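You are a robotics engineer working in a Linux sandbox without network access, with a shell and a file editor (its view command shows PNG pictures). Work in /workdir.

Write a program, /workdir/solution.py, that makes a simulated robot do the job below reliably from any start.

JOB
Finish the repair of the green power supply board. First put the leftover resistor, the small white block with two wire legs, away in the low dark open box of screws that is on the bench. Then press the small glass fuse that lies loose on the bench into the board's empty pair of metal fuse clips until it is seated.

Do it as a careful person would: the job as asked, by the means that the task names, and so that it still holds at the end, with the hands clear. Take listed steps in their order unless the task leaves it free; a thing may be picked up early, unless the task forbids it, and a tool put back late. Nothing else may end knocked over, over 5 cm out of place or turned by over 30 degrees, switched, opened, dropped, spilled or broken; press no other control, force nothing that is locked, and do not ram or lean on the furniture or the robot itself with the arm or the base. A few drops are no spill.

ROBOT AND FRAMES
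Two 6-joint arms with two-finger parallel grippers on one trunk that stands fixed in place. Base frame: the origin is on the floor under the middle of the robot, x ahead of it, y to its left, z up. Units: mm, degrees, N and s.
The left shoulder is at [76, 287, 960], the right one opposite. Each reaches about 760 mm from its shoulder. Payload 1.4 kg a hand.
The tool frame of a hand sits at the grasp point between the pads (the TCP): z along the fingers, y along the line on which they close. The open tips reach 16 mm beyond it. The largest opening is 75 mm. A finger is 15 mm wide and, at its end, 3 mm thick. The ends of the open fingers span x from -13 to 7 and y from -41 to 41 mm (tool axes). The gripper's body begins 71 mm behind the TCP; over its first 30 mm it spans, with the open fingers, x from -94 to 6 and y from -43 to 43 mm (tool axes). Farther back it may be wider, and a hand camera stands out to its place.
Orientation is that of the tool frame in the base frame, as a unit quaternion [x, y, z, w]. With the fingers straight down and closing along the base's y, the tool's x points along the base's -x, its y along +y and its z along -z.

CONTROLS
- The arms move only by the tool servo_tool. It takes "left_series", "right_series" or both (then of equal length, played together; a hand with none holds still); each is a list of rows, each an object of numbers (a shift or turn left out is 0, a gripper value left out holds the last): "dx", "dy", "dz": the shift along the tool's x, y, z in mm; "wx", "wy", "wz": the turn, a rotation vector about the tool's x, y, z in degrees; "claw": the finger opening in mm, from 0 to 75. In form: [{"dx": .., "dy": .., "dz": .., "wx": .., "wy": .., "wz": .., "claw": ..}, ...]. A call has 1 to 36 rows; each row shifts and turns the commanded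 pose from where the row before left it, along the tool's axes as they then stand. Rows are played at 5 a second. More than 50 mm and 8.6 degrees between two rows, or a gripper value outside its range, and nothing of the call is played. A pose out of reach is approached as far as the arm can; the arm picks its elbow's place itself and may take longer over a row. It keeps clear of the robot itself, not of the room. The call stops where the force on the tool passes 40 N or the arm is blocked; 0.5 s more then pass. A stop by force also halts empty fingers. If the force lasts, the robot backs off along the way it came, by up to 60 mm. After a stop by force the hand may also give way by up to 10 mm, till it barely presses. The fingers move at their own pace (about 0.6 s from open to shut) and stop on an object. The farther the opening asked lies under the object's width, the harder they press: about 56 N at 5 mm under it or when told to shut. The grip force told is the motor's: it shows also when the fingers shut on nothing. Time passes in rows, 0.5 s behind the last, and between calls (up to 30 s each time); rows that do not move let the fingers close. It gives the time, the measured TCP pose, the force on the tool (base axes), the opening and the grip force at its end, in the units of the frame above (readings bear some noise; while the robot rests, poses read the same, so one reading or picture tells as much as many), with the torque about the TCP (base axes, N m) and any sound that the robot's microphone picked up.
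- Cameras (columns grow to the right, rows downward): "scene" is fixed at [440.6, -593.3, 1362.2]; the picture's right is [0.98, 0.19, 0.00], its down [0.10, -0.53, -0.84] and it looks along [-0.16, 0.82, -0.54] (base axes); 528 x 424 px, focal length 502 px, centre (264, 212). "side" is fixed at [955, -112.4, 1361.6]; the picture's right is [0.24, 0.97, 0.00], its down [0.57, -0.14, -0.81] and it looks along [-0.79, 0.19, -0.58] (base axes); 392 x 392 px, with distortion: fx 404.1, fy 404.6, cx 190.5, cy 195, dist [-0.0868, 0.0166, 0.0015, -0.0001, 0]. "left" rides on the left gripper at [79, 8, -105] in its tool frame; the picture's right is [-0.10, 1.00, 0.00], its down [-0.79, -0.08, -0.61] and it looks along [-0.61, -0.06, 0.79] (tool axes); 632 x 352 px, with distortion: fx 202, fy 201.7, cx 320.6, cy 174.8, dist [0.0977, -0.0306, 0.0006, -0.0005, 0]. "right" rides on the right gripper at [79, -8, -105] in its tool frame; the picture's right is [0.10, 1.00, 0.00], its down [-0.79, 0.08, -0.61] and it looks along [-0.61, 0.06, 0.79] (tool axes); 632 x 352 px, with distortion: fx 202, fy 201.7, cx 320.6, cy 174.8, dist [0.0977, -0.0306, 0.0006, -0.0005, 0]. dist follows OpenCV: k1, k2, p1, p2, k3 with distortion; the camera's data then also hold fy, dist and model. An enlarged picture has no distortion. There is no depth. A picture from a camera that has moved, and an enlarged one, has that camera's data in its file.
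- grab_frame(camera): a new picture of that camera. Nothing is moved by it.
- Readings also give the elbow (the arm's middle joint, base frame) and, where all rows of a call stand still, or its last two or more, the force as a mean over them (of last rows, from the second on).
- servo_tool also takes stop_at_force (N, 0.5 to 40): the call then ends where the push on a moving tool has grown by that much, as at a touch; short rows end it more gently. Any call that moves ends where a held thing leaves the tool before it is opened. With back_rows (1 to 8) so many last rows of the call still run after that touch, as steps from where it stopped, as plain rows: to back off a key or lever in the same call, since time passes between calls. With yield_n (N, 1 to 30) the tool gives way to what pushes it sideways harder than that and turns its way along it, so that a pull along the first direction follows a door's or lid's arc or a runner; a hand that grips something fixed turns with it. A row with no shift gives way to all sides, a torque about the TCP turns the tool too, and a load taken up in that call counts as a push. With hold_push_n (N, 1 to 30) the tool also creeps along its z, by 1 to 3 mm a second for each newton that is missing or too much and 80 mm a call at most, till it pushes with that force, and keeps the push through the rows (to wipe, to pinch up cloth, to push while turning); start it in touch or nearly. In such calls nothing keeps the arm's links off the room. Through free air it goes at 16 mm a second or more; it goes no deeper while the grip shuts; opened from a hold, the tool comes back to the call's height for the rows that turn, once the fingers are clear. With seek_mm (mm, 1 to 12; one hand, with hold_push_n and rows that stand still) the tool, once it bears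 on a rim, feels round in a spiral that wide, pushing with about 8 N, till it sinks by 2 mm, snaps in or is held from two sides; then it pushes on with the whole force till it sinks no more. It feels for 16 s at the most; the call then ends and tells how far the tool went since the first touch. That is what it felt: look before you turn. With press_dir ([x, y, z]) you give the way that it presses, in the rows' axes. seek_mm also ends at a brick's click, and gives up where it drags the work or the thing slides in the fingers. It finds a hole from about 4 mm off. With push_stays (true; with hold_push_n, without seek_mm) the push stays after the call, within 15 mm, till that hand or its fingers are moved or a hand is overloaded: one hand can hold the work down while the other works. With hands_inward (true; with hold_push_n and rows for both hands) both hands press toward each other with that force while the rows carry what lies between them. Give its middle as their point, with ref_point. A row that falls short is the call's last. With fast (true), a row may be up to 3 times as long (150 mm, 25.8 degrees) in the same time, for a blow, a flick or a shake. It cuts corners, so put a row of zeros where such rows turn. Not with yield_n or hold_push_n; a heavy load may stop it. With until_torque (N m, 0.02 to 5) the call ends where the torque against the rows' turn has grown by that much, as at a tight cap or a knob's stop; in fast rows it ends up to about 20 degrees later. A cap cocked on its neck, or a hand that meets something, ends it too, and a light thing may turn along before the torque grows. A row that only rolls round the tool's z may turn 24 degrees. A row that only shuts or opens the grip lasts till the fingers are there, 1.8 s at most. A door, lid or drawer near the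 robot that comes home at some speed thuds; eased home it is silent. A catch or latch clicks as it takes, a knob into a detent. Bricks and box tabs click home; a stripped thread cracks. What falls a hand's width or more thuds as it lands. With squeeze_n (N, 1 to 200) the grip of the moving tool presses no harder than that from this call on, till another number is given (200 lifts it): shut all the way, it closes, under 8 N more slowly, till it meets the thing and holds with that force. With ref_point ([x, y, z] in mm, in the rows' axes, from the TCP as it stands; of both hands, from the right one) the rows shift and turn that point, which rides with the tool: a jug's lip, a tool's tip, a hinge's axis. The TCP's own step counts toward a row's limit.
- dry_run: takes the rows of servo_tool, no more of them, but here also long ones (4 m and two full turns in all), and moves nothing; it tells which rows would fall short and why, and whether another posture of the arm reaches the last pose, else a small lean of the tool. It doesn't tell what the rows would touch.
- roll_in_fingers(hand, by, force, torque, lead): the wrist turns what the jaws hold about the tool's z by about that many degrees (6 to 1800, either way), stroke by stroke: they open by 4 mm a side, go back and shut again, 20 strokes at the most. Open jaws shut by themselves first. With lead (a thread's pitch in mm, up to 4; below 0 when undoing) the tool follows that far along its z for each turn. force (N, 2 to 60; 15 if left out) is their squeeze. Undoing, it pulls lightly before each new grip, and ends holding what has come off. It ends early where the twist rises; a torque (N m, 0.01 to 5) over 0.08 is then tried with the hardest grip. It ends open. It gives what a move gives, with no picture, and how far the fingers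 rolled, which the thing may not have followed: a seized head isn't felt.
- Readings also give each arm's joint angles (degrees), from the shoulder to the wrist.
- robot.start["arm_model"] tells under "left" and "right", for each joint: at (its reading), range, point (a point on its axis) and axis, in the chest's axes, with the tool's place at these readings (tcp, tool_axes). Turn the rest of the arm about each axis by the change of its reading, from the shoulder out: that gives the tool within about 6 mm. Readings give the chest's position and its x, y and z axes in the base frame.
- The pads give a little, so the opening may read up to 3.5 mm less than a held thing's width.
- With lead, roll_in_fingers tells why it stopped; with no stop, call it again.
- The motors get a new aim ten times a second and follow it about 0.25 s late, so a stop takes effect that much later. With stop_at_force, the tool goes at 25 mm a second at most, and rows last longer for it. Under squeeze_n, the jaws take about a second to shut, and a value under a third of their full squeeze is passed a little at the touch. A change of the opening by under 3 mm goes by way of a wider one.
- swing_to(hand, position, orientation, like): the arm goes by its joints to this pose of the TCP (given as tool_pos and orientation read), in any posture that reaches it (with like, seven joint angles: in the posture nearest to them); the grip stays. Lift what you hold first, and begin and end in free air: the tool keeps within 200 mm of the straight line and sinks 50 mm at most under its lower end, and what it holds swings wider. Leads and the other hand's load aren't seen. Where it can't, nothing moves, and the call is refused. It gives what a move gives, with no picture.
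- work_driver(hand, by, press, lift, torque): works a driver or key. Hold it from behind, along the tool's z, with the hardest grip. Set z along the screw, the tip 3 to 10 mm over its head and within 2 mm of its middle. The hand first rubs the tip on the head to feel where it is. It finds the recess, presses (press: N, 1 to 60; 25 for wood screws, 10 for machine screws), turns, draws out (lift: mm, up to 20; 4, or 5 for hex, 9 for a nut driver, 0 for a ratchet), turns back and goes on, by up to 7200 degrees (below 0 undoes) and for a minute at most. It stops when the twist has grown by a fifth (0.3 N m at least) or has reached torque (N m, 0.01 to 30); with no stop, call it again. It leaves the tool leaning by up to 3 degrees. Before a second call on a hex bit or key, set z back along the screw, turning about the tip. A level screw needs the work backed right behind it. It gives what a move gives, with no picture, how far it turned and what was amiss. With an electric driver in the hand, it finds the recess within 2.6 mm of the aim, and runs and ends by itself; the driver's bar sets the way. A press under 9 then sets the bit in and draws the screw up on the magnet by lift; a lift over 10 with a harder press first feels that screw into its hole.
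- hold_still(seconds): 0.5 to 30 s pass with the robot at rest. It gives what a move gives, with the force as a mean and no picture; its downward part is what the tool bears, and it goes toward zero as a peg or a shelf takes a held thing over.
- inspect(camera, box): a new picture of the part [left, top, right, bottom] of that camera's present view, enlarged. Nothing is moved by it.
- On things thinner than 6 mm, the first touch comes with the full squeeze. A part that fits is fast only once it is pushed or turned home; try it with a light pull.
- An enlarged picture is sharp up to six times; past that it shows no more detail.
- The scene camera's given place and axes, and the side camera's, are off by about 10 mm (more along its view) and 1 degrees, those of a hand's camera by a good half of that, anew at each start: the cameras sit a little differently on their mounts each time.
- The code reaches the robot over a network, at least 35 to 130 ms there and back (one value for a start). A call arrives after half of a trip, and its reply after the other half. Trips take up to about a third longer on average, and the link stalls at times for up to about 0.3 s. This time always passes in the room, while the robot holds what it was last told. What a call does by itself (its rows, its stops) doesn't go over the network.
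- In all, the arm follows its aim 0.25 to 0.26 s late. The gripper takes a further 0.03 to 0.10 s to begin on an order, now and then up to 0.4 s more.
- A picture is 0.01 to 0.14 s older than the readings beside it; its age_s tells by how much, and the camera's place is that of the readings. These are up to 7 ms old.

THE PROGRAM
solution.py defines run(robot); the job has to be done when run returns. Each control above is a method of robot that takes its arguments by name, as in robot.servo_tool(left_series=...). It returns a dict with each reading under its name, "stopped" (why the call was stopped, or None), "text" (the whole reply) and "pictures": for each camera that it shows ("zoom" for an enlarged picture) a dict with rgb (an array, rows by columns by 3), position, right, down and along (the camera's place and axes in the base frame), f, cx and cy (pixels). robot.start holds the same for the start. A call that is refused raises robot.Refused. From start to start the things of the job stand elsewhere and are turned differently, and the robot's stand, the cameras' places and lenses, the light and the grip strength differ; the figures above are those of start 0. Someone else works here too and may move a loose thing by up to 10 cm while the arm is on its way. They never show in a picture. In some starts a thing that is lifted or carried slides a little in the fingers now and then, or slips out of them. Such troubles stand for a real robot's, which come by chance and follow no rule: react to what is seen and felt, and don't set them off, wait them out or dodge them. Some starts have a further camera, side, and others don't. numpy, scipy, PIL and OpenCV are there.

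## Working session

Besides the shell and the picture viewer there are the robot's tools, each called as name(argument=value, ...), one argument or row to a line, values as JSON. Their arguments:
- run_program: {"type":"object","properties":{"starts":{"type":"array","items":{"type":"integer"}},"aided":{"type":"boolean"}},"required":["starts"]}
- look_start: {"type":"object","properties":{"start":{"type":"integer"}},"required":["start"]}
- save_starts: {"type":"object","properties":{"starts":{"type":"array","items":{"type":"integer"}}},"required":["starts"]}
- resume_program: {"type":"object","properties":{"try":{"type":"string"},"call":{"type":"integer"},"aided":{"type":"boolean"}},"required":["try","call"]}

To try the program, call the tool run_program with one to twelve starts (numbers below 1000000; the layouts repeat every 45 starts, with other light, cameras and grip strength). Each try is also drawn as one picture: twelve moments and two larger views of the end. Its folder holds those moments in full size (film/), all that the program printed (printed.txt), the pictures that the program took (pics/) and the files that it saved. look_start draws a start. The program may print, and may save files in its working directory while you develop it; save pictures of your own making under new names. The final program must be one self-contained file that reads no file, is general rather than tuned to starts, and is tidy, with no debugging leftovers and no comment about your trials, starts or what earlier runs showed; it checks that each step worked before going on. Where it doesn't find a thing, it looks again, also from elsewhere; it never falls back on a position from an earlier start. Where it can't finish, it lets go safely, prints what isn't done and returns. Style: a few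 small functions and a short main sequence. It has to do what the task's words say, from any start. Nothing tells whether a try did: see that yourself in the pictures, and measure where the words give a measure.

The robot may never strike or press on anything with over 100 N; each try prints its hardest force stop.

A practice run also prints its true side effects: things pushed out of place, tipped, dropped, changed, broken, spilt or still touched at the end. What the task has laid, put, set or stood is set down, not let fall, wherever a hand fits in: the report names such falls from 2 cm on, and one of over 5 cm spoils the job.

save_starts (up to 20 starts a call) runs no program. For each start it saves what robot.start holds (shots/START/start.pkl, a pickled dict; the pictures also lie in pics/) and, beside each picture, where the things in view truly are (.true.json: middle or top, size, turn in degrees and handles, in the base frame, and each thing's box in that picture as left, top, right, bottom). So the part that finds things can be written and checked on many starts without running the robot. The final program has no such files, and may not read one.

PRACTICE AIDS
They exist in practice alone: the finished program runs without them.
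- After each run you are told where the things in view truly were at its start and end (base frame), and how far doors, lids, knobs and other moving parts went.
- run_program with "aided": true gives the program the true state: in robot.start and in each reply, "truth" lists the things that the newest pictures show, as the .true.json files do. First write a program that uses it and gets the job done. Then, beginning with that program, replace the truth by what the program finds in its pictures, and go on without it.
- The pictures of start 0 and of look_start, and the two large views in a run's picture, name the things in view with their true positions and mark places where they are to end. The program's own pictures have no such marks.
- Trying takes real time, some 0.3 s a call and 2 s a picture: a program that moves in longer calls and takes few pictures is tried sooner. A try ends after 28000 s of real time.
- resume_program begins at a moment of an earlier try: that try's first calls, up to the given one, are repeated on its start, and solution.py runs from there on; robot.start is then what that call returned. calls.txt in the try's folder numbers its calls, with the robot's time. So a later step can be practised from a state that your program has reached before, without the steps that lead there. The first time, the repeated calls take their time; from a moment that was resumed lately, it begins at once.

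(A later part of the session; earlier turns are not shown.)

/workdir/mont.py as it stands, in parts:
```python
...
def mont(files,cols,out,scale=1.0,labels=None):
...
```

```bash
cd /workdir; ls; echo ------; cat lib0.py; echo ------; cat vis0.py
```

```text
ba.pkl
ba.py
ba2.py
canon.pkl
canon.py
dots.npy
kin.py
lib0.py
mont.py
ortho.py
pics
runs
shots
show.py
solution.py
start0
t2.py
t3.py
t4.py
t5.py
t6.py
table.py
v
vis0.py
wire.py
------
import numpy as np, cv2, pickle
from scipy.spatial.transform import Rotation as Rot
from scipy.optimize import least_squares
np.set_printoptions(precision=2,suppress=True,linewidth=200)
DOWN=np.diag([-1.,1,-1]); IDX=[0,1,3,4,5,6]
def rz(d): return Rot.from_euler('z',d,degrees=True).as_matrix()
def ry(d): return Rot.from_euler('y',d,degrees=True).as_matrix()
def rx(d): return Rot.from_euler('x',d,degrees=True).as_matrix()
def rv(R): return Rot.from_matrix(R).as_rotvec(degrees=True)
def mat(w): return Rot.from_rotvec(w,degrees=True).as_matrix()
LOG=[]
def save(): pickle.dump(LOG,open('log.pkl','wb'))
class Arm:
    def __init__(s,robot,hand):
        s.r=robot;s.h=hand;s.upd(robot.start); s.m=robot.start['arm_model'][hand]
    def upd(s,o):
        s.o=o
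        s.p=np.array(o[s.h+'_tool_pos'],float);s.R=Rot.from_quat(o[s.h+'_orientation']).as_matrix()
        s.q=np.array(o[s.h+'_joint angles']); s.F=np.array(o[s.h+'_ft_force']); s.w=o[s.h+'_opening']
    def fk(s,q):
        m=s.m;p=np.array(m['tcp'],float);R=np.array(m['tool_axes'],float).T
        for i in IDX[::-1]:
            a=np.array(m['axis'][i],float);Q=mat(a/np.linalg.norm(a)*(q[i]-m['at'][i]))
            c=np.array(m['point'][i]);p=Q@(p-c)+c;R=Q@R
        return p+[0,0,960],R
    def ik(s,p,R):
        rg=np.array(s.m['range']);best=None
        for j7 in (-70,0,70):
            q=np.array([20,40,0,70,65,90,j7],float)
            def f(x):
                qq=q.copy();qq[IDX]=x;a,b=s.fk(qq)
                return np.r_[a-p,3*rv(b@R.T)]
            r=least_squares(f,q[IDX],bounds=(rg[IDX,0]+2,rg[IDX,1]-2),max_nfev=40);q[IDX]=r.x
            e=np.linalg.norm(r.fun)
            if best is None or e<best[1]: best=(q,e)
            if e<.5: break
        return best
    def torows(s,poses,claw=None):
        rows=[]
        for (p0,R0),(p1,R1) in zip(poses,poses[1:]):
            row=dict(zip(('dx','dy','dz','wx','wy','wz'),map(float,np.r_[R0.T@(p1-p0),rv(R0.T@R1)])))
            if claw is not None: row['claw']=claw
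            rows.append(row)
        return rows
    def servo(s,rows,**kw):
        for k in range(0,len(rows),36):
            o=s.r.servo_tool(**{s.h+'_series':rows[k:k+36]},**kw); s.upd(o)
        extra=[l for l in o['text'].split('\n') if not l.startswith(('left_','right_','chest','clock')) and 'joints allow' not in l]
        if extra: print('   !',extra)
        return o
    def report(s,p,R):
        print('go',p,'err',s.p-p,rv(s.R@R.T),'F',s.F,'w',s.w,'q',s.q.round(),s.o['stopped'],'t',s.o['clock'])
    def go(s,p,R,claw=None,step=30,**kw):
        p=np.array(p,float);w=rv(s.R.T@R)
        n=int(max(1,np.ceil(np.linalg.norm(p-s.p)/step),np.ceil(np.linalg.norm(w)/7)))
        o=s.servo(s.torows([(s.p+(p-s.p)*k/n,s.R@mat(w*k/n)) for k in range(n+1)],claw),**kw)
        s.report(p,R);return o
    def travel(s,p,R,claw=None):
        p=np.array(p,float);q,e=s.ik(p,R)
        if e>1: print('unreachable',p,e,q);return None
        n=1
        while True:
            P=[(s.p,s.R)]+[s.fk(s.q+(q-s.q)*k/n) for k in range(1,n)]+[(p,R)]
            if all(np.linalg.norm(a[0]-b[0])<35 and np.linalg.norm(rv(a[1].T@b[1]))<8 for a,b in zip(P,P[1:])): break
            n+=1
        o=s.servo(s.torows(P,claw)); s.report(p,R);return o
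    def zoom(s,X,mag,tag,cam=None):
        cam=cam or s.h
        c=s.r.start['pictures'][cam]
        if cam==s.h:
            p0=np.array(s.r.start[s.h+'_tool_pos']);R0=Rot.from_quat(s.r.start[s.h+'_orientation']).as_matrix()
            X=p0+R0@s.R.T@(np.array(X,float)-s.p)
        v=np.array([c['right'],c['down'],c['along']])@(np.array(X,float)-c['position'])
        K=np.array([[c['f'],0,c['cx']],[0,c.get('fy',c['f']),c['cy']],[0,0,1]])
        u=cv2.projectPoints(v[None],np.zeros(3),np.zeros(3),K,np.array(c.get('dist',[0,0,0,0,0]),float))[0].ravel()
        H,W=c['rgb'].shape[:2];hw,hh=W/2/mag,H/2/mag
        u=np.clip(u,[hw,hh],[W-hw,H-hh])
        o=s.r.inspect(camera=cam,box=[float(v) for v in (u[0]-hw,u[1]-hh,u[0]+hw,u[1]+hh)])
        z=o['pictures']['zoom'];LOG.append(dict(tag=tag,cam=cam,pic=z,p=s.p,R=s.R,q=s.q,w=s.w,F=s.F,truth=o.get('truth')));return z
    def grab(s,tag,cam=None):
        cam=cam or s.h;o=s.r.grab_frame(camera=cam);z=o['pictures'][cam]
        LOG.append(dict(tag=tag,cam=cam,pic=z,p=s.p,R=s.R,q=s.q,w=s.w,F=s.F,truth=o.get('truth')));return z
def truth(o,name):
    for x in o['truth']:
        if x['name']==name: return x
------
DOTS = np.array([(-69.01, 37.78), (-67.37, 8.94), (-65.59, 41.50), (-64.01, 7.64), (-61.47, 6.22), (-58.21, 41.44), (-53.56, 41.05), (-51.36, 3.81), (-45.99, 34.40), (-45.70, 32.06), (-44.92, -5.70), (-44.60, 67.30), (-43.28, 99.27), (-42.27, 81.76), (-38.54, 18.47), (-38.24, 99.28), (-37.96, 83.41), (-37.93, 30.43), (-24.98, 103.16), (-23.62, 107.62), (-18.95, -5.12), (-18.50, 18.49), (-11.18, 88.06), (-8.39, 13.06), (-4.01, 98.60), (-3.14, -3.57), (6.34, 19.24), (13.49, 85.17), (14.38, 79.29), (23.40, 28.85), (25.37, 42.99), (25.84, 6.38), (27.44, 11.98), (27.89, 37.60), (28.56, 92.16), (28.74, 68.09), (29.80, 107.14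), (30.49, -2.76), (31.22, 97.99), (32.56, 65.22), (33.10, 72.69), (33.37, 14.04), (40.08, 23.12)])
def frame(R=np.eye(3),p=(0,0,0)):
    T=np.eye(4);T[:3,:3]=R;T[:3,3]=p;return T
inv=np.linalg.inv
def lens(pic): return np.array([[pic['f'],0,pic['cx']-.5],[0,pic.get('fy',pic['f']),pic['cy']-.5],[0,0,1.]])
def campose(pic): return frame(Rot.from_matrix(np.c_[pic['right'],pic['down'],pic['along']]).as_matrix(),pic['position'])
def mapped(H,pts): return cv2.perspectiveTransform(np.array(pts,float).reshape(1,-1,2),H)[0]
def flatten(pic,T,low,size,S):
    """T: plane -> camera"""
    H=lens(pic)@T[:3][:,[0,1,3]]@[[1/S,0,low[0]],[0,1/S,low[1]],[0,0,1]]
    sz=(int(size[0]*S),int(size[1]*S));fl=cv2.INTER_LINEAR|cv2.WARP_INVERSE_MAP
    return cv2.warpPerspective(pic['rgb'].astype(np.float32),H,sz,flags=fl),H
def find_dots(pic,T,low,size,thr=.7):
    S=5
    im,H=flatten(pic,T,low,size,S)
    g=cv2.GaussianBlur(np.log(im[...,0]+8),(0,0),.8)
    disc=np.clip(.95*S+.5-np.hypot(*np.mgrid[-8:9,-8:9]),0,1).astype(np.float32)
    c=np.pad(cv2.matchTemplate(g,disc,cv2.TM_CCOEFF_NORMED),8)
    contrast=cv2.GaussianBlur(g,(0,0),2)-cv2.GaussianBlur(g,(0,0),6)
    y,x=np.nonzero((c==cv2.dilate(c,np.ones((7,7))))&(c>thr)&(contrast>.06))
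    sub=lambda a,b,m:.5*(a-b)/(a+b-2*m-1e-9)
    px=np.c_[x+sub(c[y,x-1],c[y,x+1],c[y,x]),y+sub(c[y-1,x],c[y+1,x],c[y,x])][np.argsort(-c[y,x])[:90]]
    return (px/S+low,mapped(H,px)) if len(px) else (px,px)
def match_dots(xy,turn,shift):
    from scipy.spatial import cKDTree
    m,d=DOTS@[1,1j],xy@[1,1j]
    i,j=np.nonzero(np.triu((abs(m[:,None]-m)>10)&(abs(m[:,None]-m)<45)))
    k,l=np.nonzero((abs(d[:,None]-d)>9)&(abs(d[:,None]-d)<50))
    a=(d[l]-d[k])/(m[j]-m[i])[:,None]
    u,v=np.nonzero((abs(abs(a)-1)<.08)&(abs(np.angle(a,deg=True))<=turn))
    a=a[u,v];b=d[k[v]]-a*m[i[u]]
    ok=abs(b)<shift;a,b=a[ok],b[ok]
    if not len(a): return None
    z=a[:,None]*m+b[:,None]
    dist,idx=cKDTree(xy).query(np.dstack([z.real,z.imag]),distance_upper_bound=1.5)
    best=np.clip(1-(dist/1.5)**2,0,1).sum(1).argmax()
    hit=dist[best]<1.5
    return np.nonzero(hit)[0],idx[best][hit]
def board_pose(pic,T,turn=10,shift=25,low=(-100,-25),size=(175,155)):
    K=lens(pic);P=np.c_[DOTS,np.zeros(len(DOTS))]
    for rnd in range(2):
        xy,px=find_dots(pic,T,low,size)
        if len(xy)<6: return None
        got=match_dots(xy,turn,shift)
        if got is None or len(got[0])<5: return None
        i,j=got
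        A=cv2.estimateAffinePartial2D(DOTS[i],xy[j],method=cv2.LMEDS)[0]
        T=T@frame(rz(np.degrees(np.arctan2(A[1,0],A[0,0]))),[*A[:,2],0])
        for gate in (1.5,1,.6,.35):
            if len(i)<5: return None
            _,r,t=cv2.solvePnP(P[i],px[j],K,None,cv2.Rodrigues(T[:3,:3])[0],T[:3,3].copy().reshape(3,1),True)
            T=frame(cv2.Rodrigues(r)[0],t.ravel())
            gap=np.linalg.norm(DOTS[:,None]-mapped(inv(K@T[:3][:,[0,1,3]]),px),axis=2)
            i,j=np.nonzero(gap<gate)
        turn,shift,low,size=3,3,(-100,-25),(175,155)
    return (T,len(i),np.sqrt(np.mean(gap[i,j]**2))) if len(i)>=7 else None
```

```bash
cd /workdir; cat solution.py; echo -----; cat show.py; echo ----; cat mont.py; ls runs
```

```text
import numpy as np, cv2, pickle
from scipy.spatial.transform import Rotation as Rot
from scipy.optimize import least_squares
np.set_printoptions(precision=2,suppress=True,linewidth=200)
DOWN=np.diag([-1.,1,-1]); IDX=[0,1,3,4,5,6]
def rz(d): return Rot.from_euler('z',d,degrees=True).as_matrix()
def ry(d): return Rot.from_euler('y',d,degrees=True).as_matrix()
def rx(d): return Rot.from_euler('x',d,degrees=True).as_matrix()
def rv(R): return Rot.from_matrix(R).as_rotvec(degrees=True)
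def mat(w): return Rot.from_rotvec(w,degrees=True).as_matrix()
LOG=[]
def save(): pickle.dump(LOG,open('log.pkl','wb'))
class Arm:
    def __init__(s,robot,hand):
        s.r=robot;s.h=hand;s.upd(robot.start); s.m=robot.start['arm_model'][hand]
    def upd(s,o):
        s.o=o
        s.p=np.array(o[s.h+'_tool_pos'],float);s.R=Rot.from_quat(o[s.h+'_orientation']).as_matrix()
        s.q=np.array(o[s.h+'_joint angles']); s.F=np.array(o[s.h+'_ft_force']); s.w=o[s.h+'_opening']
    def fk(s,q):
        m=s.m;p=np.array(m['tcp'],float);R=np.array(m['tool_axes'],float).T
        for i in IDX[::-1]:
            a=np.array(m['axis'][i],float);Q=mat(a/np.linalg.norm(a)*(q[i]-m['at'][i]))
            c=np.array(m['point'][i]);p=Q@(p-c)+c;R=Q@R
        return p+[0,0,960],R
    def ik(s,p,R):
        rg=np.array(s.m['range']);best=None
        for j7 in (-70,0,70):
            q=np.array([20,40,0,70,65,90,j7],float)
            def f(x):
                qq=q.copy();qq[IDX]=x;a,b=s.fk(qq)
                return np.r_[a-p,3*rv(b@R.T)]
            r=least_squares(f,q[IDX],bounds=(rg[IDX,0]+2,rg[IDX,1]-2),max_nfev=40);q[IDX]=r.x
            e=np.linalg.norm(r.fun)
            if best is None or e<best[1]: best=(q,e)
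            if e<.5: break
        return best
    def torows(s,poses,claw=None):
        rows=[]
        for (p0,R0),(p1,R1) in zip(poses,poses[1:]):
            row=dict(zip(('dx','dy','dz','wx','wy','wz'),map(float,np.r_[R0.T@(p1-p0),rv(R0.T@R1)])))
            if claw is not None: row['claw']=claw
            rows.append(row)
        return rows
    def servo(s,rows,**kw):
        for k in range(0,len(rows),36):
            o=s.r.servo_tool(**{s.h+'_series':rows[k:k+36]},**kw); s.upd(o)
        extra=[l for l in o['text'].split('\n') if not l.startswith(('left_','right_','chest','clock')) and 'joints allow' not in l]
        if extra: print('   !',extra)
        return o
    def report(s,p,R):
        print('go',p,'err',s.p-p,rv(s.R@R.T),'F',s.F,'w',s.w,'q',s.q.round(),s.o['stopped'],'t',s.o['clock'])
    def go(s,p,R,claw=None,step=30,**kw):
        p=np.array(p,float);w=rv(s.R.T@R)
        n=int(max(1,np.ceil(np.linalg.norm(p-s.p)/step),np.ceil(np.linalg.norm(w)/7)))
        o=s.servo(s.torows([(s.p+(p-s.p)*k/n,s.R@mat(w*k/n)) for k in range(n+1)],claw),**kw)
        s.report(p,R);return o
    def travel(s,p,R,claw=None):
        p=np.array(p,float);q,e=s.ik(p,R)
        if e>1: print('unreachable',p,e,q);return None
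        n=1
        while True:
            P=[(s.p,s.R)]+[s.fk(s.q+(q-s.q)*k/n) for k in range(1,n)]+[(p,R)]
            if all(np.linalg.norm(a[0]-b[0])<35 and np.linalg.norm(rv(a[1].T@b[1]))<8 for a,b in zip(P,P[1:])): break
            n+=1
        o=s.servo(s.torows(P,claw)); s.report(p,R);return o
    def zoom(s,X,mag,tag,cam=None):
        cam=cam or s.h
        c=s.r.start['pictures'][cam]
        if cam==s.h:
            p0=np.array(s.r.start[s.h+'_tool_pos']);R0=Rot.from_quat(s.r.start[s.h+'_orientation']).as_matrix()
            X=p0+R0@s.R.T@(np.array(X,float)-s.p)
        v=np.array([c['right'],c['down'],c['along']])@(np.array(X,float)-c['position'])
        K=np.array([[c['f'],0,c['cx']],[0,c.get('fy',c['f']),c['cy']],[0,0,1]])
        u=cv2.projectPoints(v[None],np.zeros(3),np.zeros(3),K,np.array(c.get('dist',[0,0,0,0,0]),float))[0].ravel()
        H,W=c['rgb'].shape[:2];hw,hh=W/2/mag,H/2/mag
        u=np.clip(u,[hw,hh],[W-hw,H-hh])
        o=s.r.inspect(camera=cam,box=[float(v) for v in (u[0]-hw,u[1]-hh,u[0]+hw,u[1]+hh)])
        z=o['pictures']['zoom'];LOG.append(dict(tag=tag,cam=cam,pic=z,p=s.p,R=s.R,q=s.q,w=s.w,F=s.F,truth=o.get('truth')));return z
    def grab(s,tag,cam=None):
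        cam=cam or s.h;o=s.r.grab_frame(camera=cam);z=o['pictures'][cam]
        LOG.append(dict(tag=tag,cam=cam,pic=z,p=s.p,R=s.R,q=s.q,w=s.w,F=s.F,truth=o.get('truth')));return z
def truth(o,name):
    for x in o['truth']:
        if x['name']==name: return x
DOTS = np.array([(-69.01, 37.78), (-67.37, 8.94), (-65.59, 41.50), (-64.01, 7.64), (-61.47, 6.22), (-58.21, 41.44), (-53.56, 41.05), (-51.36, 3.81), (-45.99, 34.40), (-45.70, 32.06), (-44.92, -5.70), (-44.60, 67.30), (-43.28, 99.27), (-42.27, 81.76), (-38.54, 18.47), (-38.24, 99.28), (-37.96, 83.41), (-37.93, 30.43), (-24.98, 103.16), (-23.62, 107.62), (-18.95, -5.12), (-18.50, 18.49), (-11.18, 88.06), (-8.39, 13.06), (-4.01, 98.60), (-3.14, -3.57), (6.34, 19.24), (13.49, 85.17), (14.38, 79.29), (23.40, 28.85), (25.37, 42.99), (25.84, 6.38), (27.44, 11.98), (27.89, 37.60), (28.56, 92.16), (28.74, 68.09), (29.80, 107.14), (30.49, -2.76), (31.22, 97.99), (32.56, 65.22), (33.10, 72.69), (33.37, 14.04), (40.08, 23.12)])
def frame(R=np.eye(3),p=(0,0,0)):
    T=np.eye(4);T[:3,:3]=R;T[:3,3]=p;return T
inv=np.linalg.inv
def lens(pic): return np.array([[pic['f'],0,pic['cx']-.5],[0,pic.get('fy',pic['f']),pic['cy']-.5],[0,0,1.]])
def campose(pic): return frame(Rot.from_matrix(np.c_[pic['right'],pic['down'],pic['along']]).as_matrix(),pic['position'])
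def mapped(H,pts): return cv2.perspectiveTransform(np.array(pts,float).reshape(1,-1,2),H)[0]
def flatten(pic,T,low,size,S):
    """T: plane -> camera"""
    H=lens(pic)@T[:3][:,[0,1,3]]@[[1/S,0,low[0]],[0,1/S,low[1]],[0,0,1]]
    sz=(int(size[0]*S),int(size[1]*S));fl=cv2.INTER_LINEAR|cv2.WARP_INVERSE_MAP
    return cv2.warpPerspective(pic['rgb'].astype(np.float32),H,sz,flags=fl),H
def find_dots(pic,T,low,size,thr=.7):
    S=5
    im,H=flatten(pic,T,low,size,S)
    g=cv2.GaussianBlur(np.log(im[...,0]+8),(0,0),.8)
    disc=np.clip(.95*S+.5-np.hypot(*np.mgrid[-8:9,-8:9]),0,1).astype(np.float32)
    c=np.pad(cv2.matchTemplate(g,disc,cv2.TM_CCOEFF_NORMED),8)
    contrast=cv2.GaussianBlur(g,(0,0),2)-cv2.GaussianBlur(g,(0,0),6)
    y,x=np.nonzero((c==cv2.dilate(c,np.ones((7,7))))&(c>thr)&(contrast>.06))
    sub=lambda a,b,m:.5*(a-b)/(a+b-2*m-1e-9)
    px=np.c_[x+sub(c[y,x-1],c[y,x+1],c[y,x]),y+sub(c[y-1,x],c[y+1,x],c[y,x])][np.argsort(-c[y,x])[:90]]
    return (px/S+low,mapped(H,px)) if len(px) else (px,px)
def match_dots(xy,turn,shift):
    from scipy.spatial import cKDTree
    m,d=DOTS@[1,1j],xy@[1,1j]
    i,j=np.nonzero(np.triu((abs(m[:,None]-m)>10)&(abs(m[:,None]-m)<45)))
    k,l=np.nonzero((abs(d[:,None]-d)>9)&(abs(d[:,None]-d)<50))
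    a=(d[l]-d[k])/(m[j]-m[i])[:,None]
    u,v=np.nonzero((abs(abs(a)-1)<.08)&(abs(np.angle(a,deg=True))<=turn))
    a=a[u,v];b=d[k[v]]-a*m[i[u]]
    ok=abs(b)<shift;a,b=a[ok],b[ok]
    if not len(a): return None
    z=a[:,None]*m+b[:,None]
    dist,idx=cKDTree(xy).query(np.dstack([z.real,z.imag]),distance_upper_bound=1.5)
    best=np.clip(1-(dist/1.5)**2,0,1).sum(1).argmax()
    hit=dist[best]<1.5
    return np.nonzero(hit)[0],idx[best][hit]
def board_pose(pic,T,turn=10,shift=25,low=(-100,-25),size=(175,155)):
    K=lens(pic);P=np.c_[DOTS,np.zeros(len(DOTS))]
    for rnd in range(2):
        xy,px=find_dots(pic,T,low,size)
        if len(xy)<6: return None
        got=match_dots(xy,turn,shift)
        if got is None or len(got[0])<5: return None
        i,j=got
        A=cv2.estimateAffinePartial2D(DOTS[i],xy[j],method=cv2.LMEDS)[0]
        T=T@frame(rz(np.degrees(np.arctan2(A[1,0],A[0,0]))),[*A[:,2],0])
        for gate in (1.5,1,.6,.35):
            if len(i)<5: return None
            _,r,t=cv2.solvePnP(P[i],px[j],K,None,cv2.Rodrigues(T[:3,:3])[0],T[:3,3].copy().reshape(3,1),True)
            T=frame(cv2.Rodrigues(r)[0],t.ravel())
            gap=np.linalg.norm(DOTS[:,None]-mapped(inv(K@T[:3][:,[0,1,3]]),px),axis=2)
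            i,j=np.nonzero(gap<gate)
        turn,shift,low,size=3,3,(-100,-25),(175,155)
    return (T,len(i),np.sqrt(np.mean(gap[i,j]**2))) if len(i)>=7 else None
def attitude(A,P,yaws,lean):
    rg=np.array(A.m['range']);best=(1e9,)
    for yaw in yaws:
      R0=rz(yaw)@DOWN@ry(lean)
      for j7 in (-60,60):
        q=np.array([20,50,0,50,65,90,j7],float)
        def f(x):
            qq=q.copy();qq[IDX]=x;a,b=A.fk(qq);w=rv(R0.T@b)
            return np.r_[(a-P),w[0]*.03,w[1]*.02,w[2]]
        r=least_squares(f,q[IDX],bounds=(rg[IDX,0]+5,rg[IDX,1]-5),max_nfev=40);q[IDX]=r.x
        if r.cost<best[0]: best=(r.cost,A.fk(q)[1])
    return best[1]
def run(robot):
    A=Arm(robot,'right'); L=Arm(robot,'left');T={}
    def note():
        for l in LOG:
            for t in l['truth'] or []: T[t['name']]=t
    for H,y in ((L,200),(A,-170)):
        if H.p[2]<950: H.go(H.p+[-60,0,70],H.R)
        H.travel([280,y,1040],DOWN@ry(-25),claw=75)
    for H,y in ((L,200),(A,-170)): H.zoom([425,y,780],2.5,'survey_'+H.h)
    note()
    for H,n in ((L,'power resistor'),(A,'glass fuse')):
        if n not in T:
            H.zoom([440,-180,780],5,'extra');note()
            if n not in T: continue
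        c=np.array(T[n]['centre']);yaw=T[n]['yaw']
        R=attitude(H,c+[0,0,115],(yaw,yaw+180),-10)
        H.travel(c+[0,0,115],R,claw=75)
        X=H.p+H.R@[7,0,16]
        H.zoom(X,4,'tips75_'+H.h)
        H.zoom(c,3,'high_'+H.h);note();c=np.array(T[n]['centre'])
        H.travel(c+[0,0,58],attitude(H,c+[0,0,58],(yaw,yaw+180),-10),claw=26)
        H.zoom(c+[0,0,12],4,'low_'+H.h)
        H.travel(c+[0,0,115],R)
        if H is L:
            b=T['box of wood screws'];c=np.array(b['centre'])
            H.travel(c+[0,0,100],attitude(H,c+[0,0,100],(b['yaw'],b['yaw']+180),-15),claw=9)
            H.zoom(c+[0,0,10],2,'box')
            H.travel([250,400,1000],DOWN)
    b=T['power supply board'];B=rz(b['yaw']);clip=np.array(b['centre'])+B@[14.6,-46.5,2]
    A.travel(clip+[0,0,80],attitude(A,clip+[0,0,80],(b['yaw'],b['yaw']+180),-15),claw=5)
    A.zoom(clip+B@[0,30,0],2,'board')
    save()
-----
import sys,pickle,re,numpy as np
from mont import mont
L=pickle.load(open(sys.argv[1]+'/log.pkl','rb'))
S=[(i,l) for i,l in enumerate(L) if 'pic' in l and re.search(sys.argv[2],l['tag'])]
mont([np.ascontiguousarray(l['pic']['rgb'][...,::-1]) for i,l in S],int(sys.argv[3]),'v/a.png',float(sys.argv[4]) if len(sys.argv)>4 else 1,[f"{i} {l['tag']}" for i,l in S])
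----
import sys,cv2,numpy as np
def mont(files,cols,out,scale=1.0,labels=None):
    ims=[cv2.imread(f) if isinstance(f,str) else f for f in files]
    ims=[cv2.resize(i,None,fx=scale,fy=scale,interpolation=cv2.INTER_AREA if scale<1 else cv2.INTER_CUBIC) for i in ims]
    h=max(i.shape[0] for i in ims); w=max(i.shape[1] for i in ims)
    rows=(len(ims)+cols-1)//cols
    M=np.zeros((rows*h,cols*w,3),np.uint8)
    for k,i in enumerate(ims):
        r,c=divmod(k,cols); M[r*h:r*h+i.shape[0],c*w:c*w+i.shape[1]]=i
        if labels: cv2.putText(M,str(labels[k]),(c*w+3,r*h+14),0,0.5,(0,255,255),1)
    cv2.imwrite(out,M)
if __name__=='__main__':
    mont(sys.argv[4:],int(sys.argv[2]),sys.argv[1],float(sys.argv[3]),[f.split('/')[-1][:-4] if 'shots' not in f else f.split('/')[1] for f in sys.argv[4:]])
003_start3
004_start0
005_start27
006_start0
007_start0
008_start11
009_start0
010_start1
010_start11
010_start25
010_start3
010_start31
010_start4
010_start5
010_start7
010_start8
010_start9
```

```bash
cd /workdir; cat > show2.py <<'E'
import sys,pickle,re,glob,numpy as np
from mont import mont
S=[]
for d in sorted(glob.glob(sys.argv[1]),key=lambda s:int(s.split('start')[-1])):
    L=pickle.load(open(d+'/log.pkl','rb'))
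    S+=[(d.split('start')[-1]+':'+str(i),l) for i,l in enumerate(L) if 'pic' in l and re.search(sys.argv[2],l['tag'])]
mont([np.ascontiguousarray(l['pic']['rgb'][...,::-1]) for i,l in S],int(sys.argv[3]),'v/a.png',float(sys.argv[4]) if len(sys.argv)>4 else 1,[f"{i} {l['tag']}" for i,l in S])
E
python show2.py 'runs/010_*' survey_left 3 1; cp v/a.png v/b.png; python show2.py 'runs/010_*' survey_right 3 1
```

```text
(no output)
```

View /workdir/v/b.png

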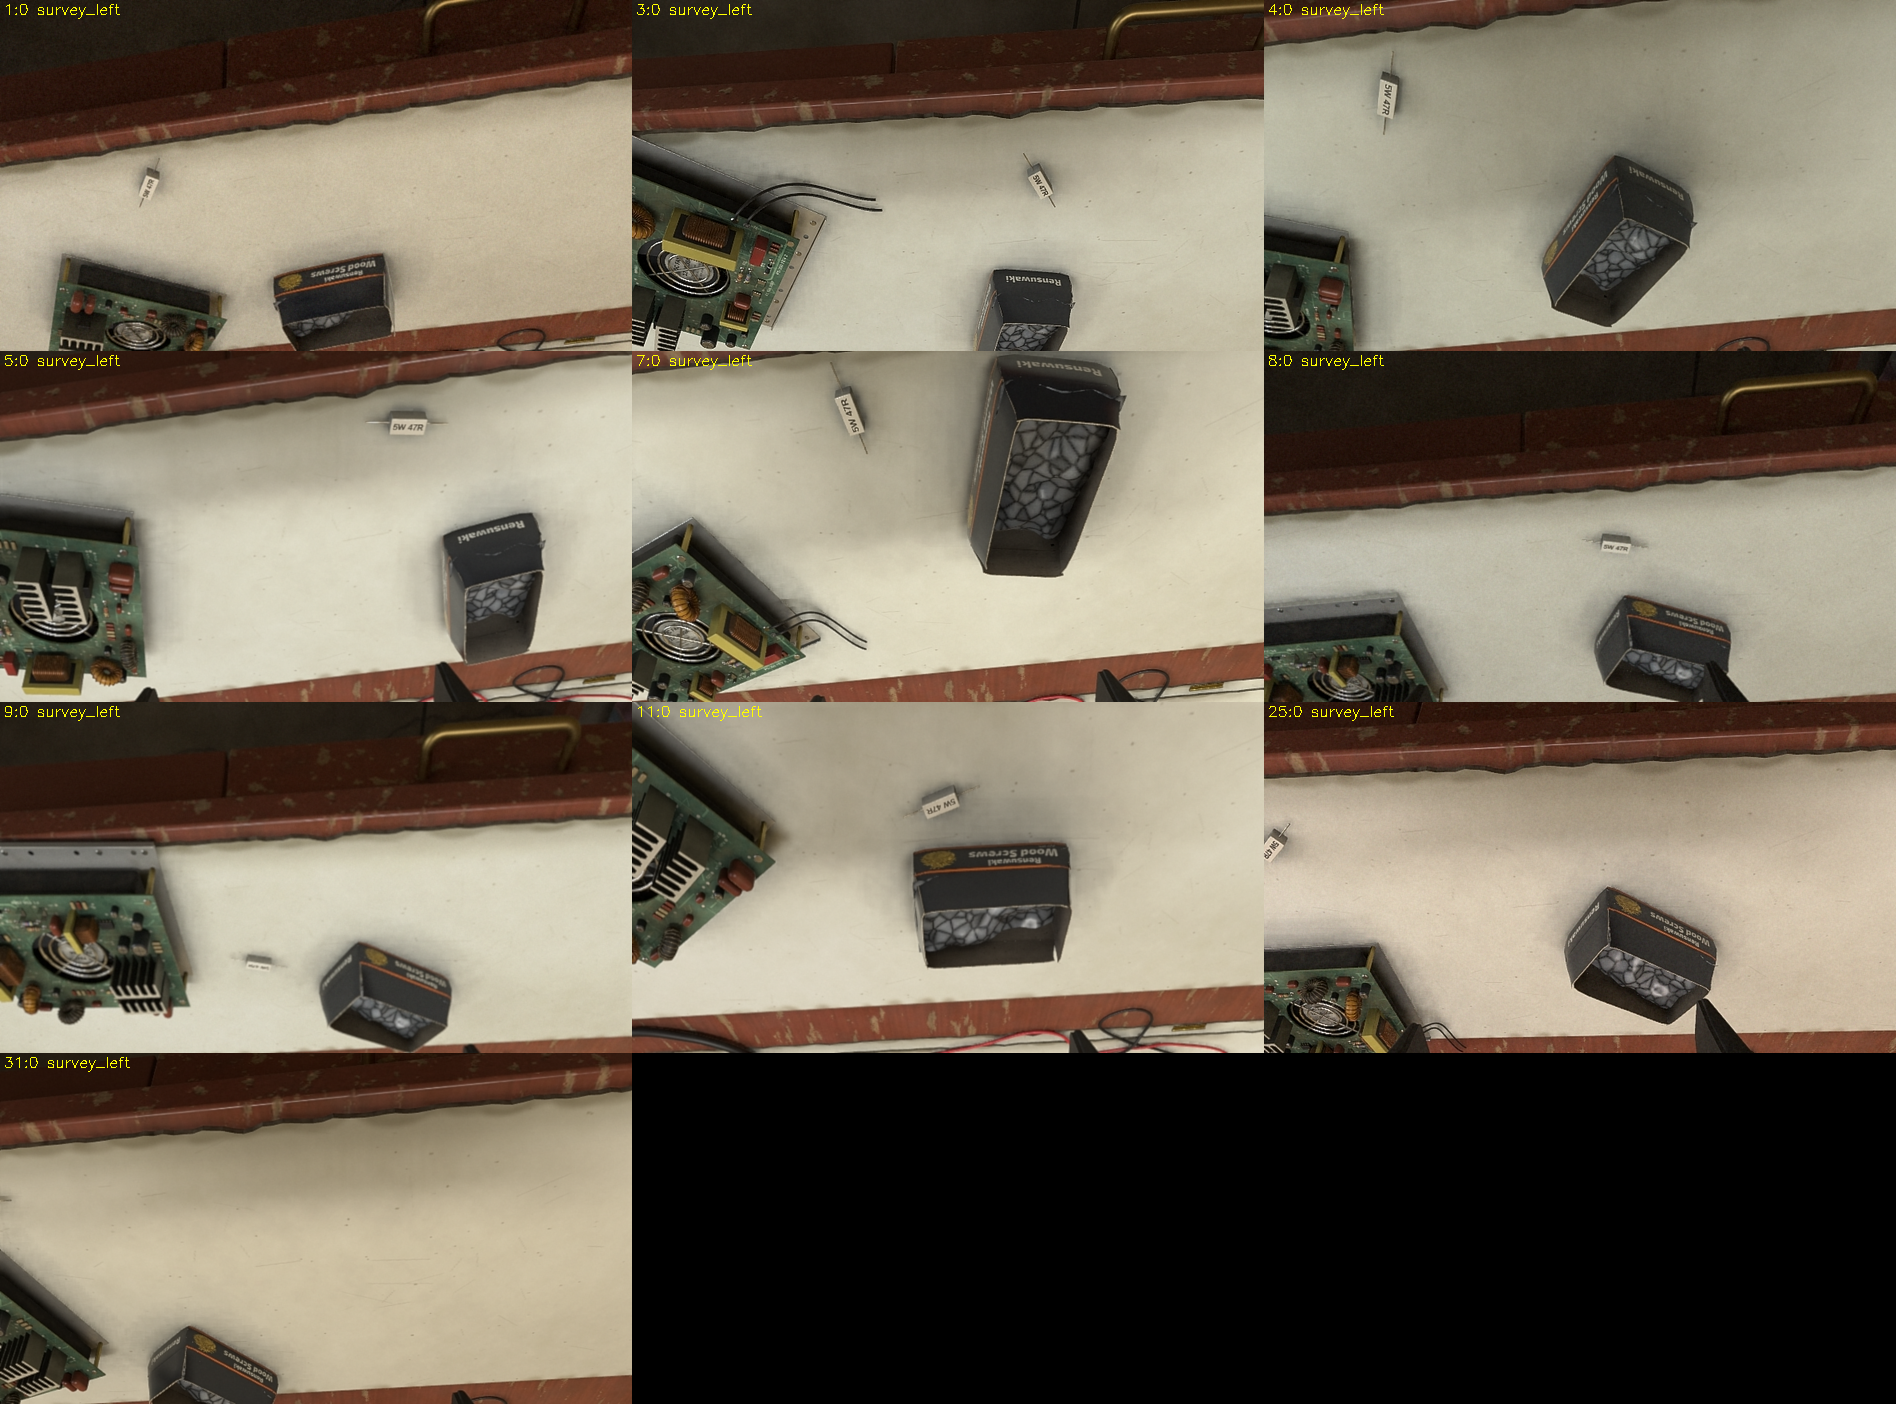

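View /workdir/v/a.png

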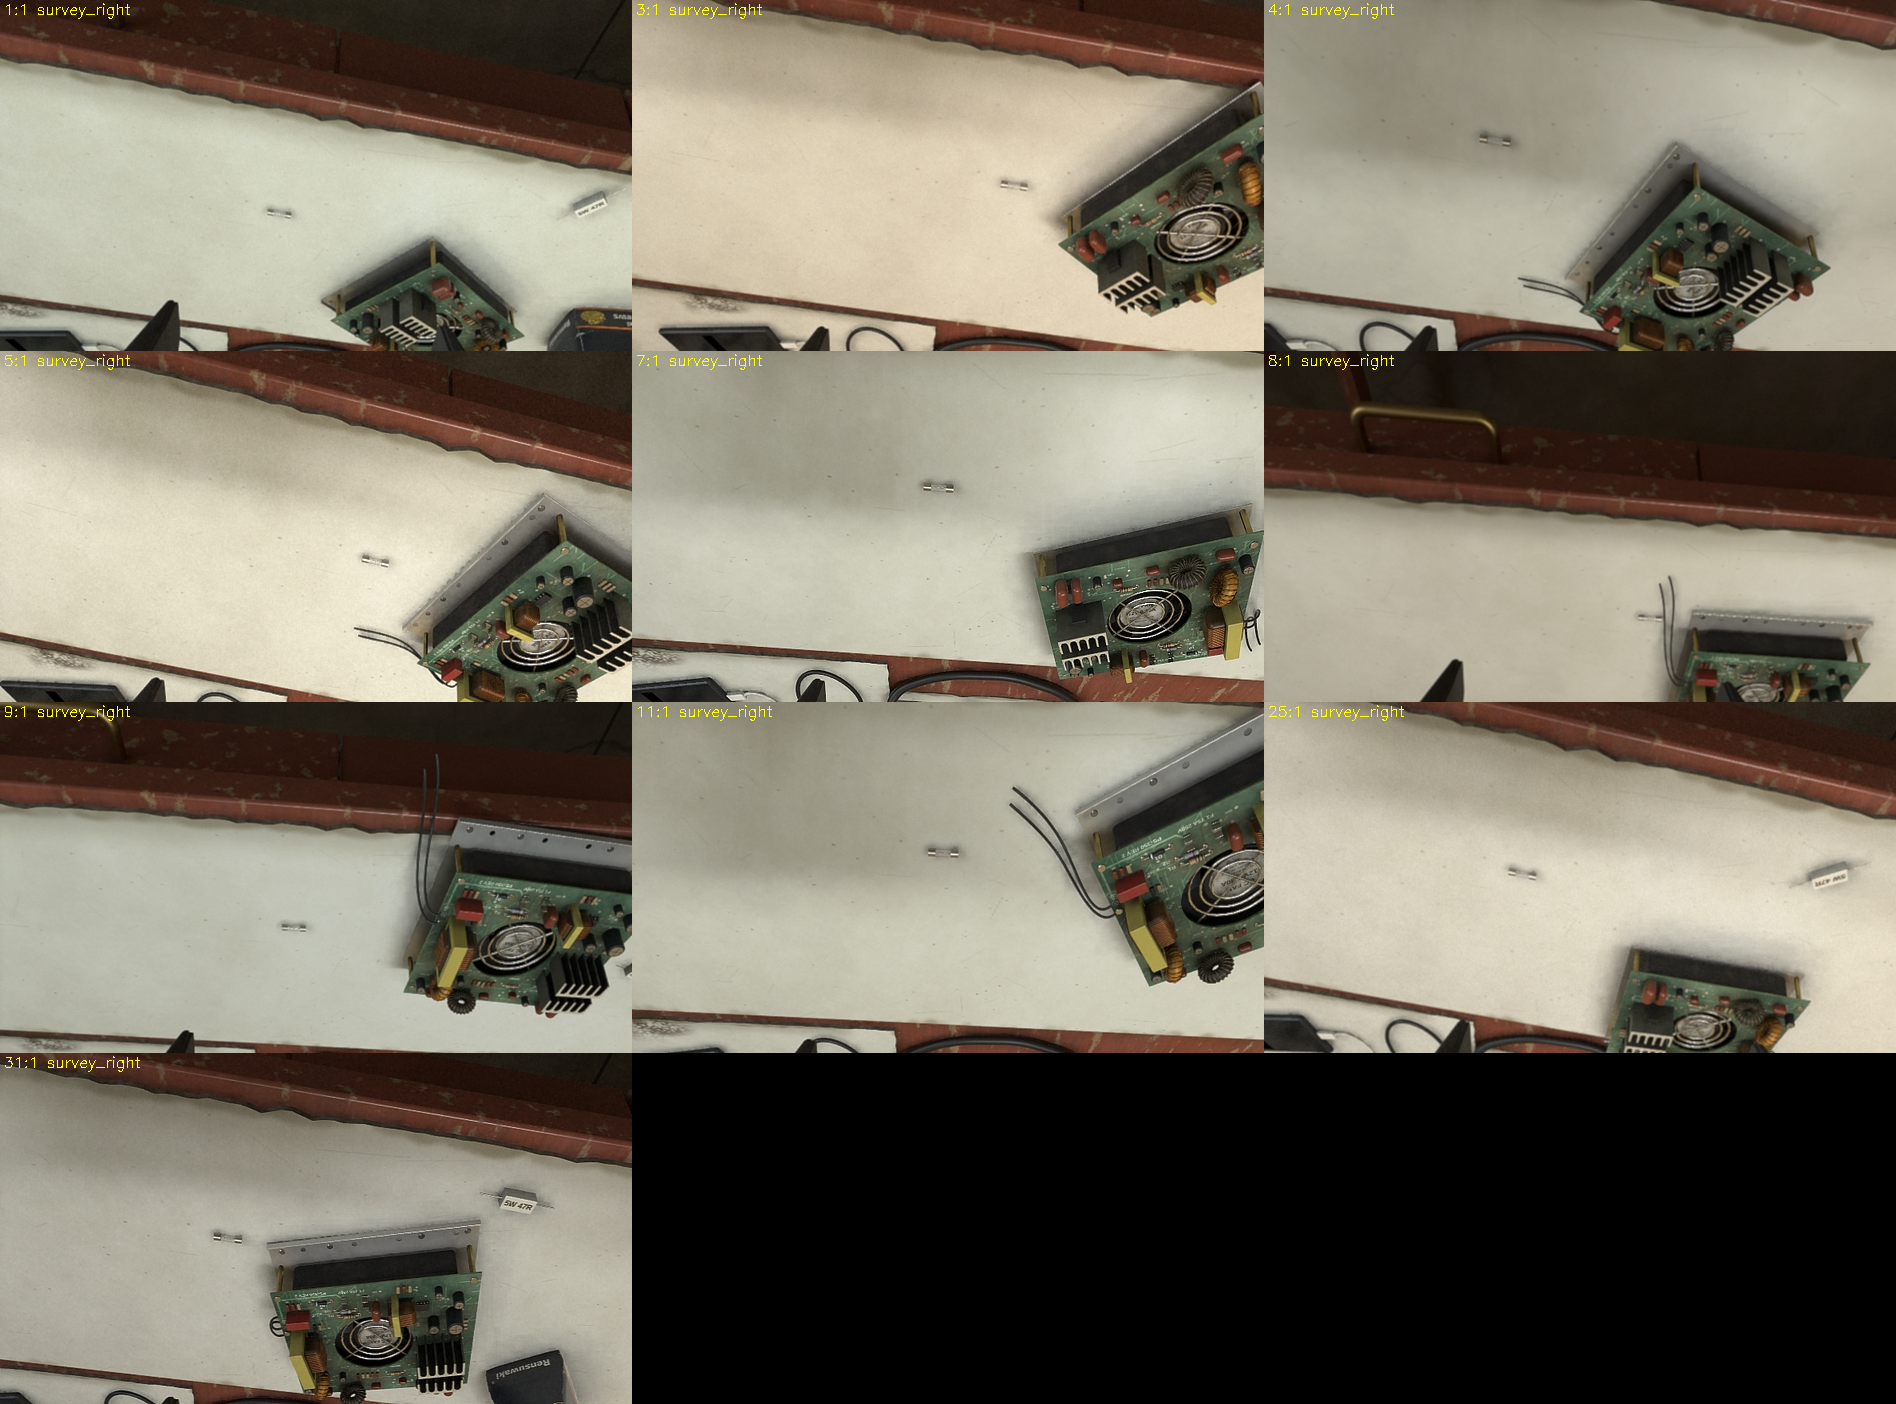

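```bash
cd /workdir; python show2.py 'runs/010_*' 'low_left' 3 1; cp v/a.png v/b.png; python show2.py 'runs/010_*' 'low_right' 3 1
```

```text
(no output)
```

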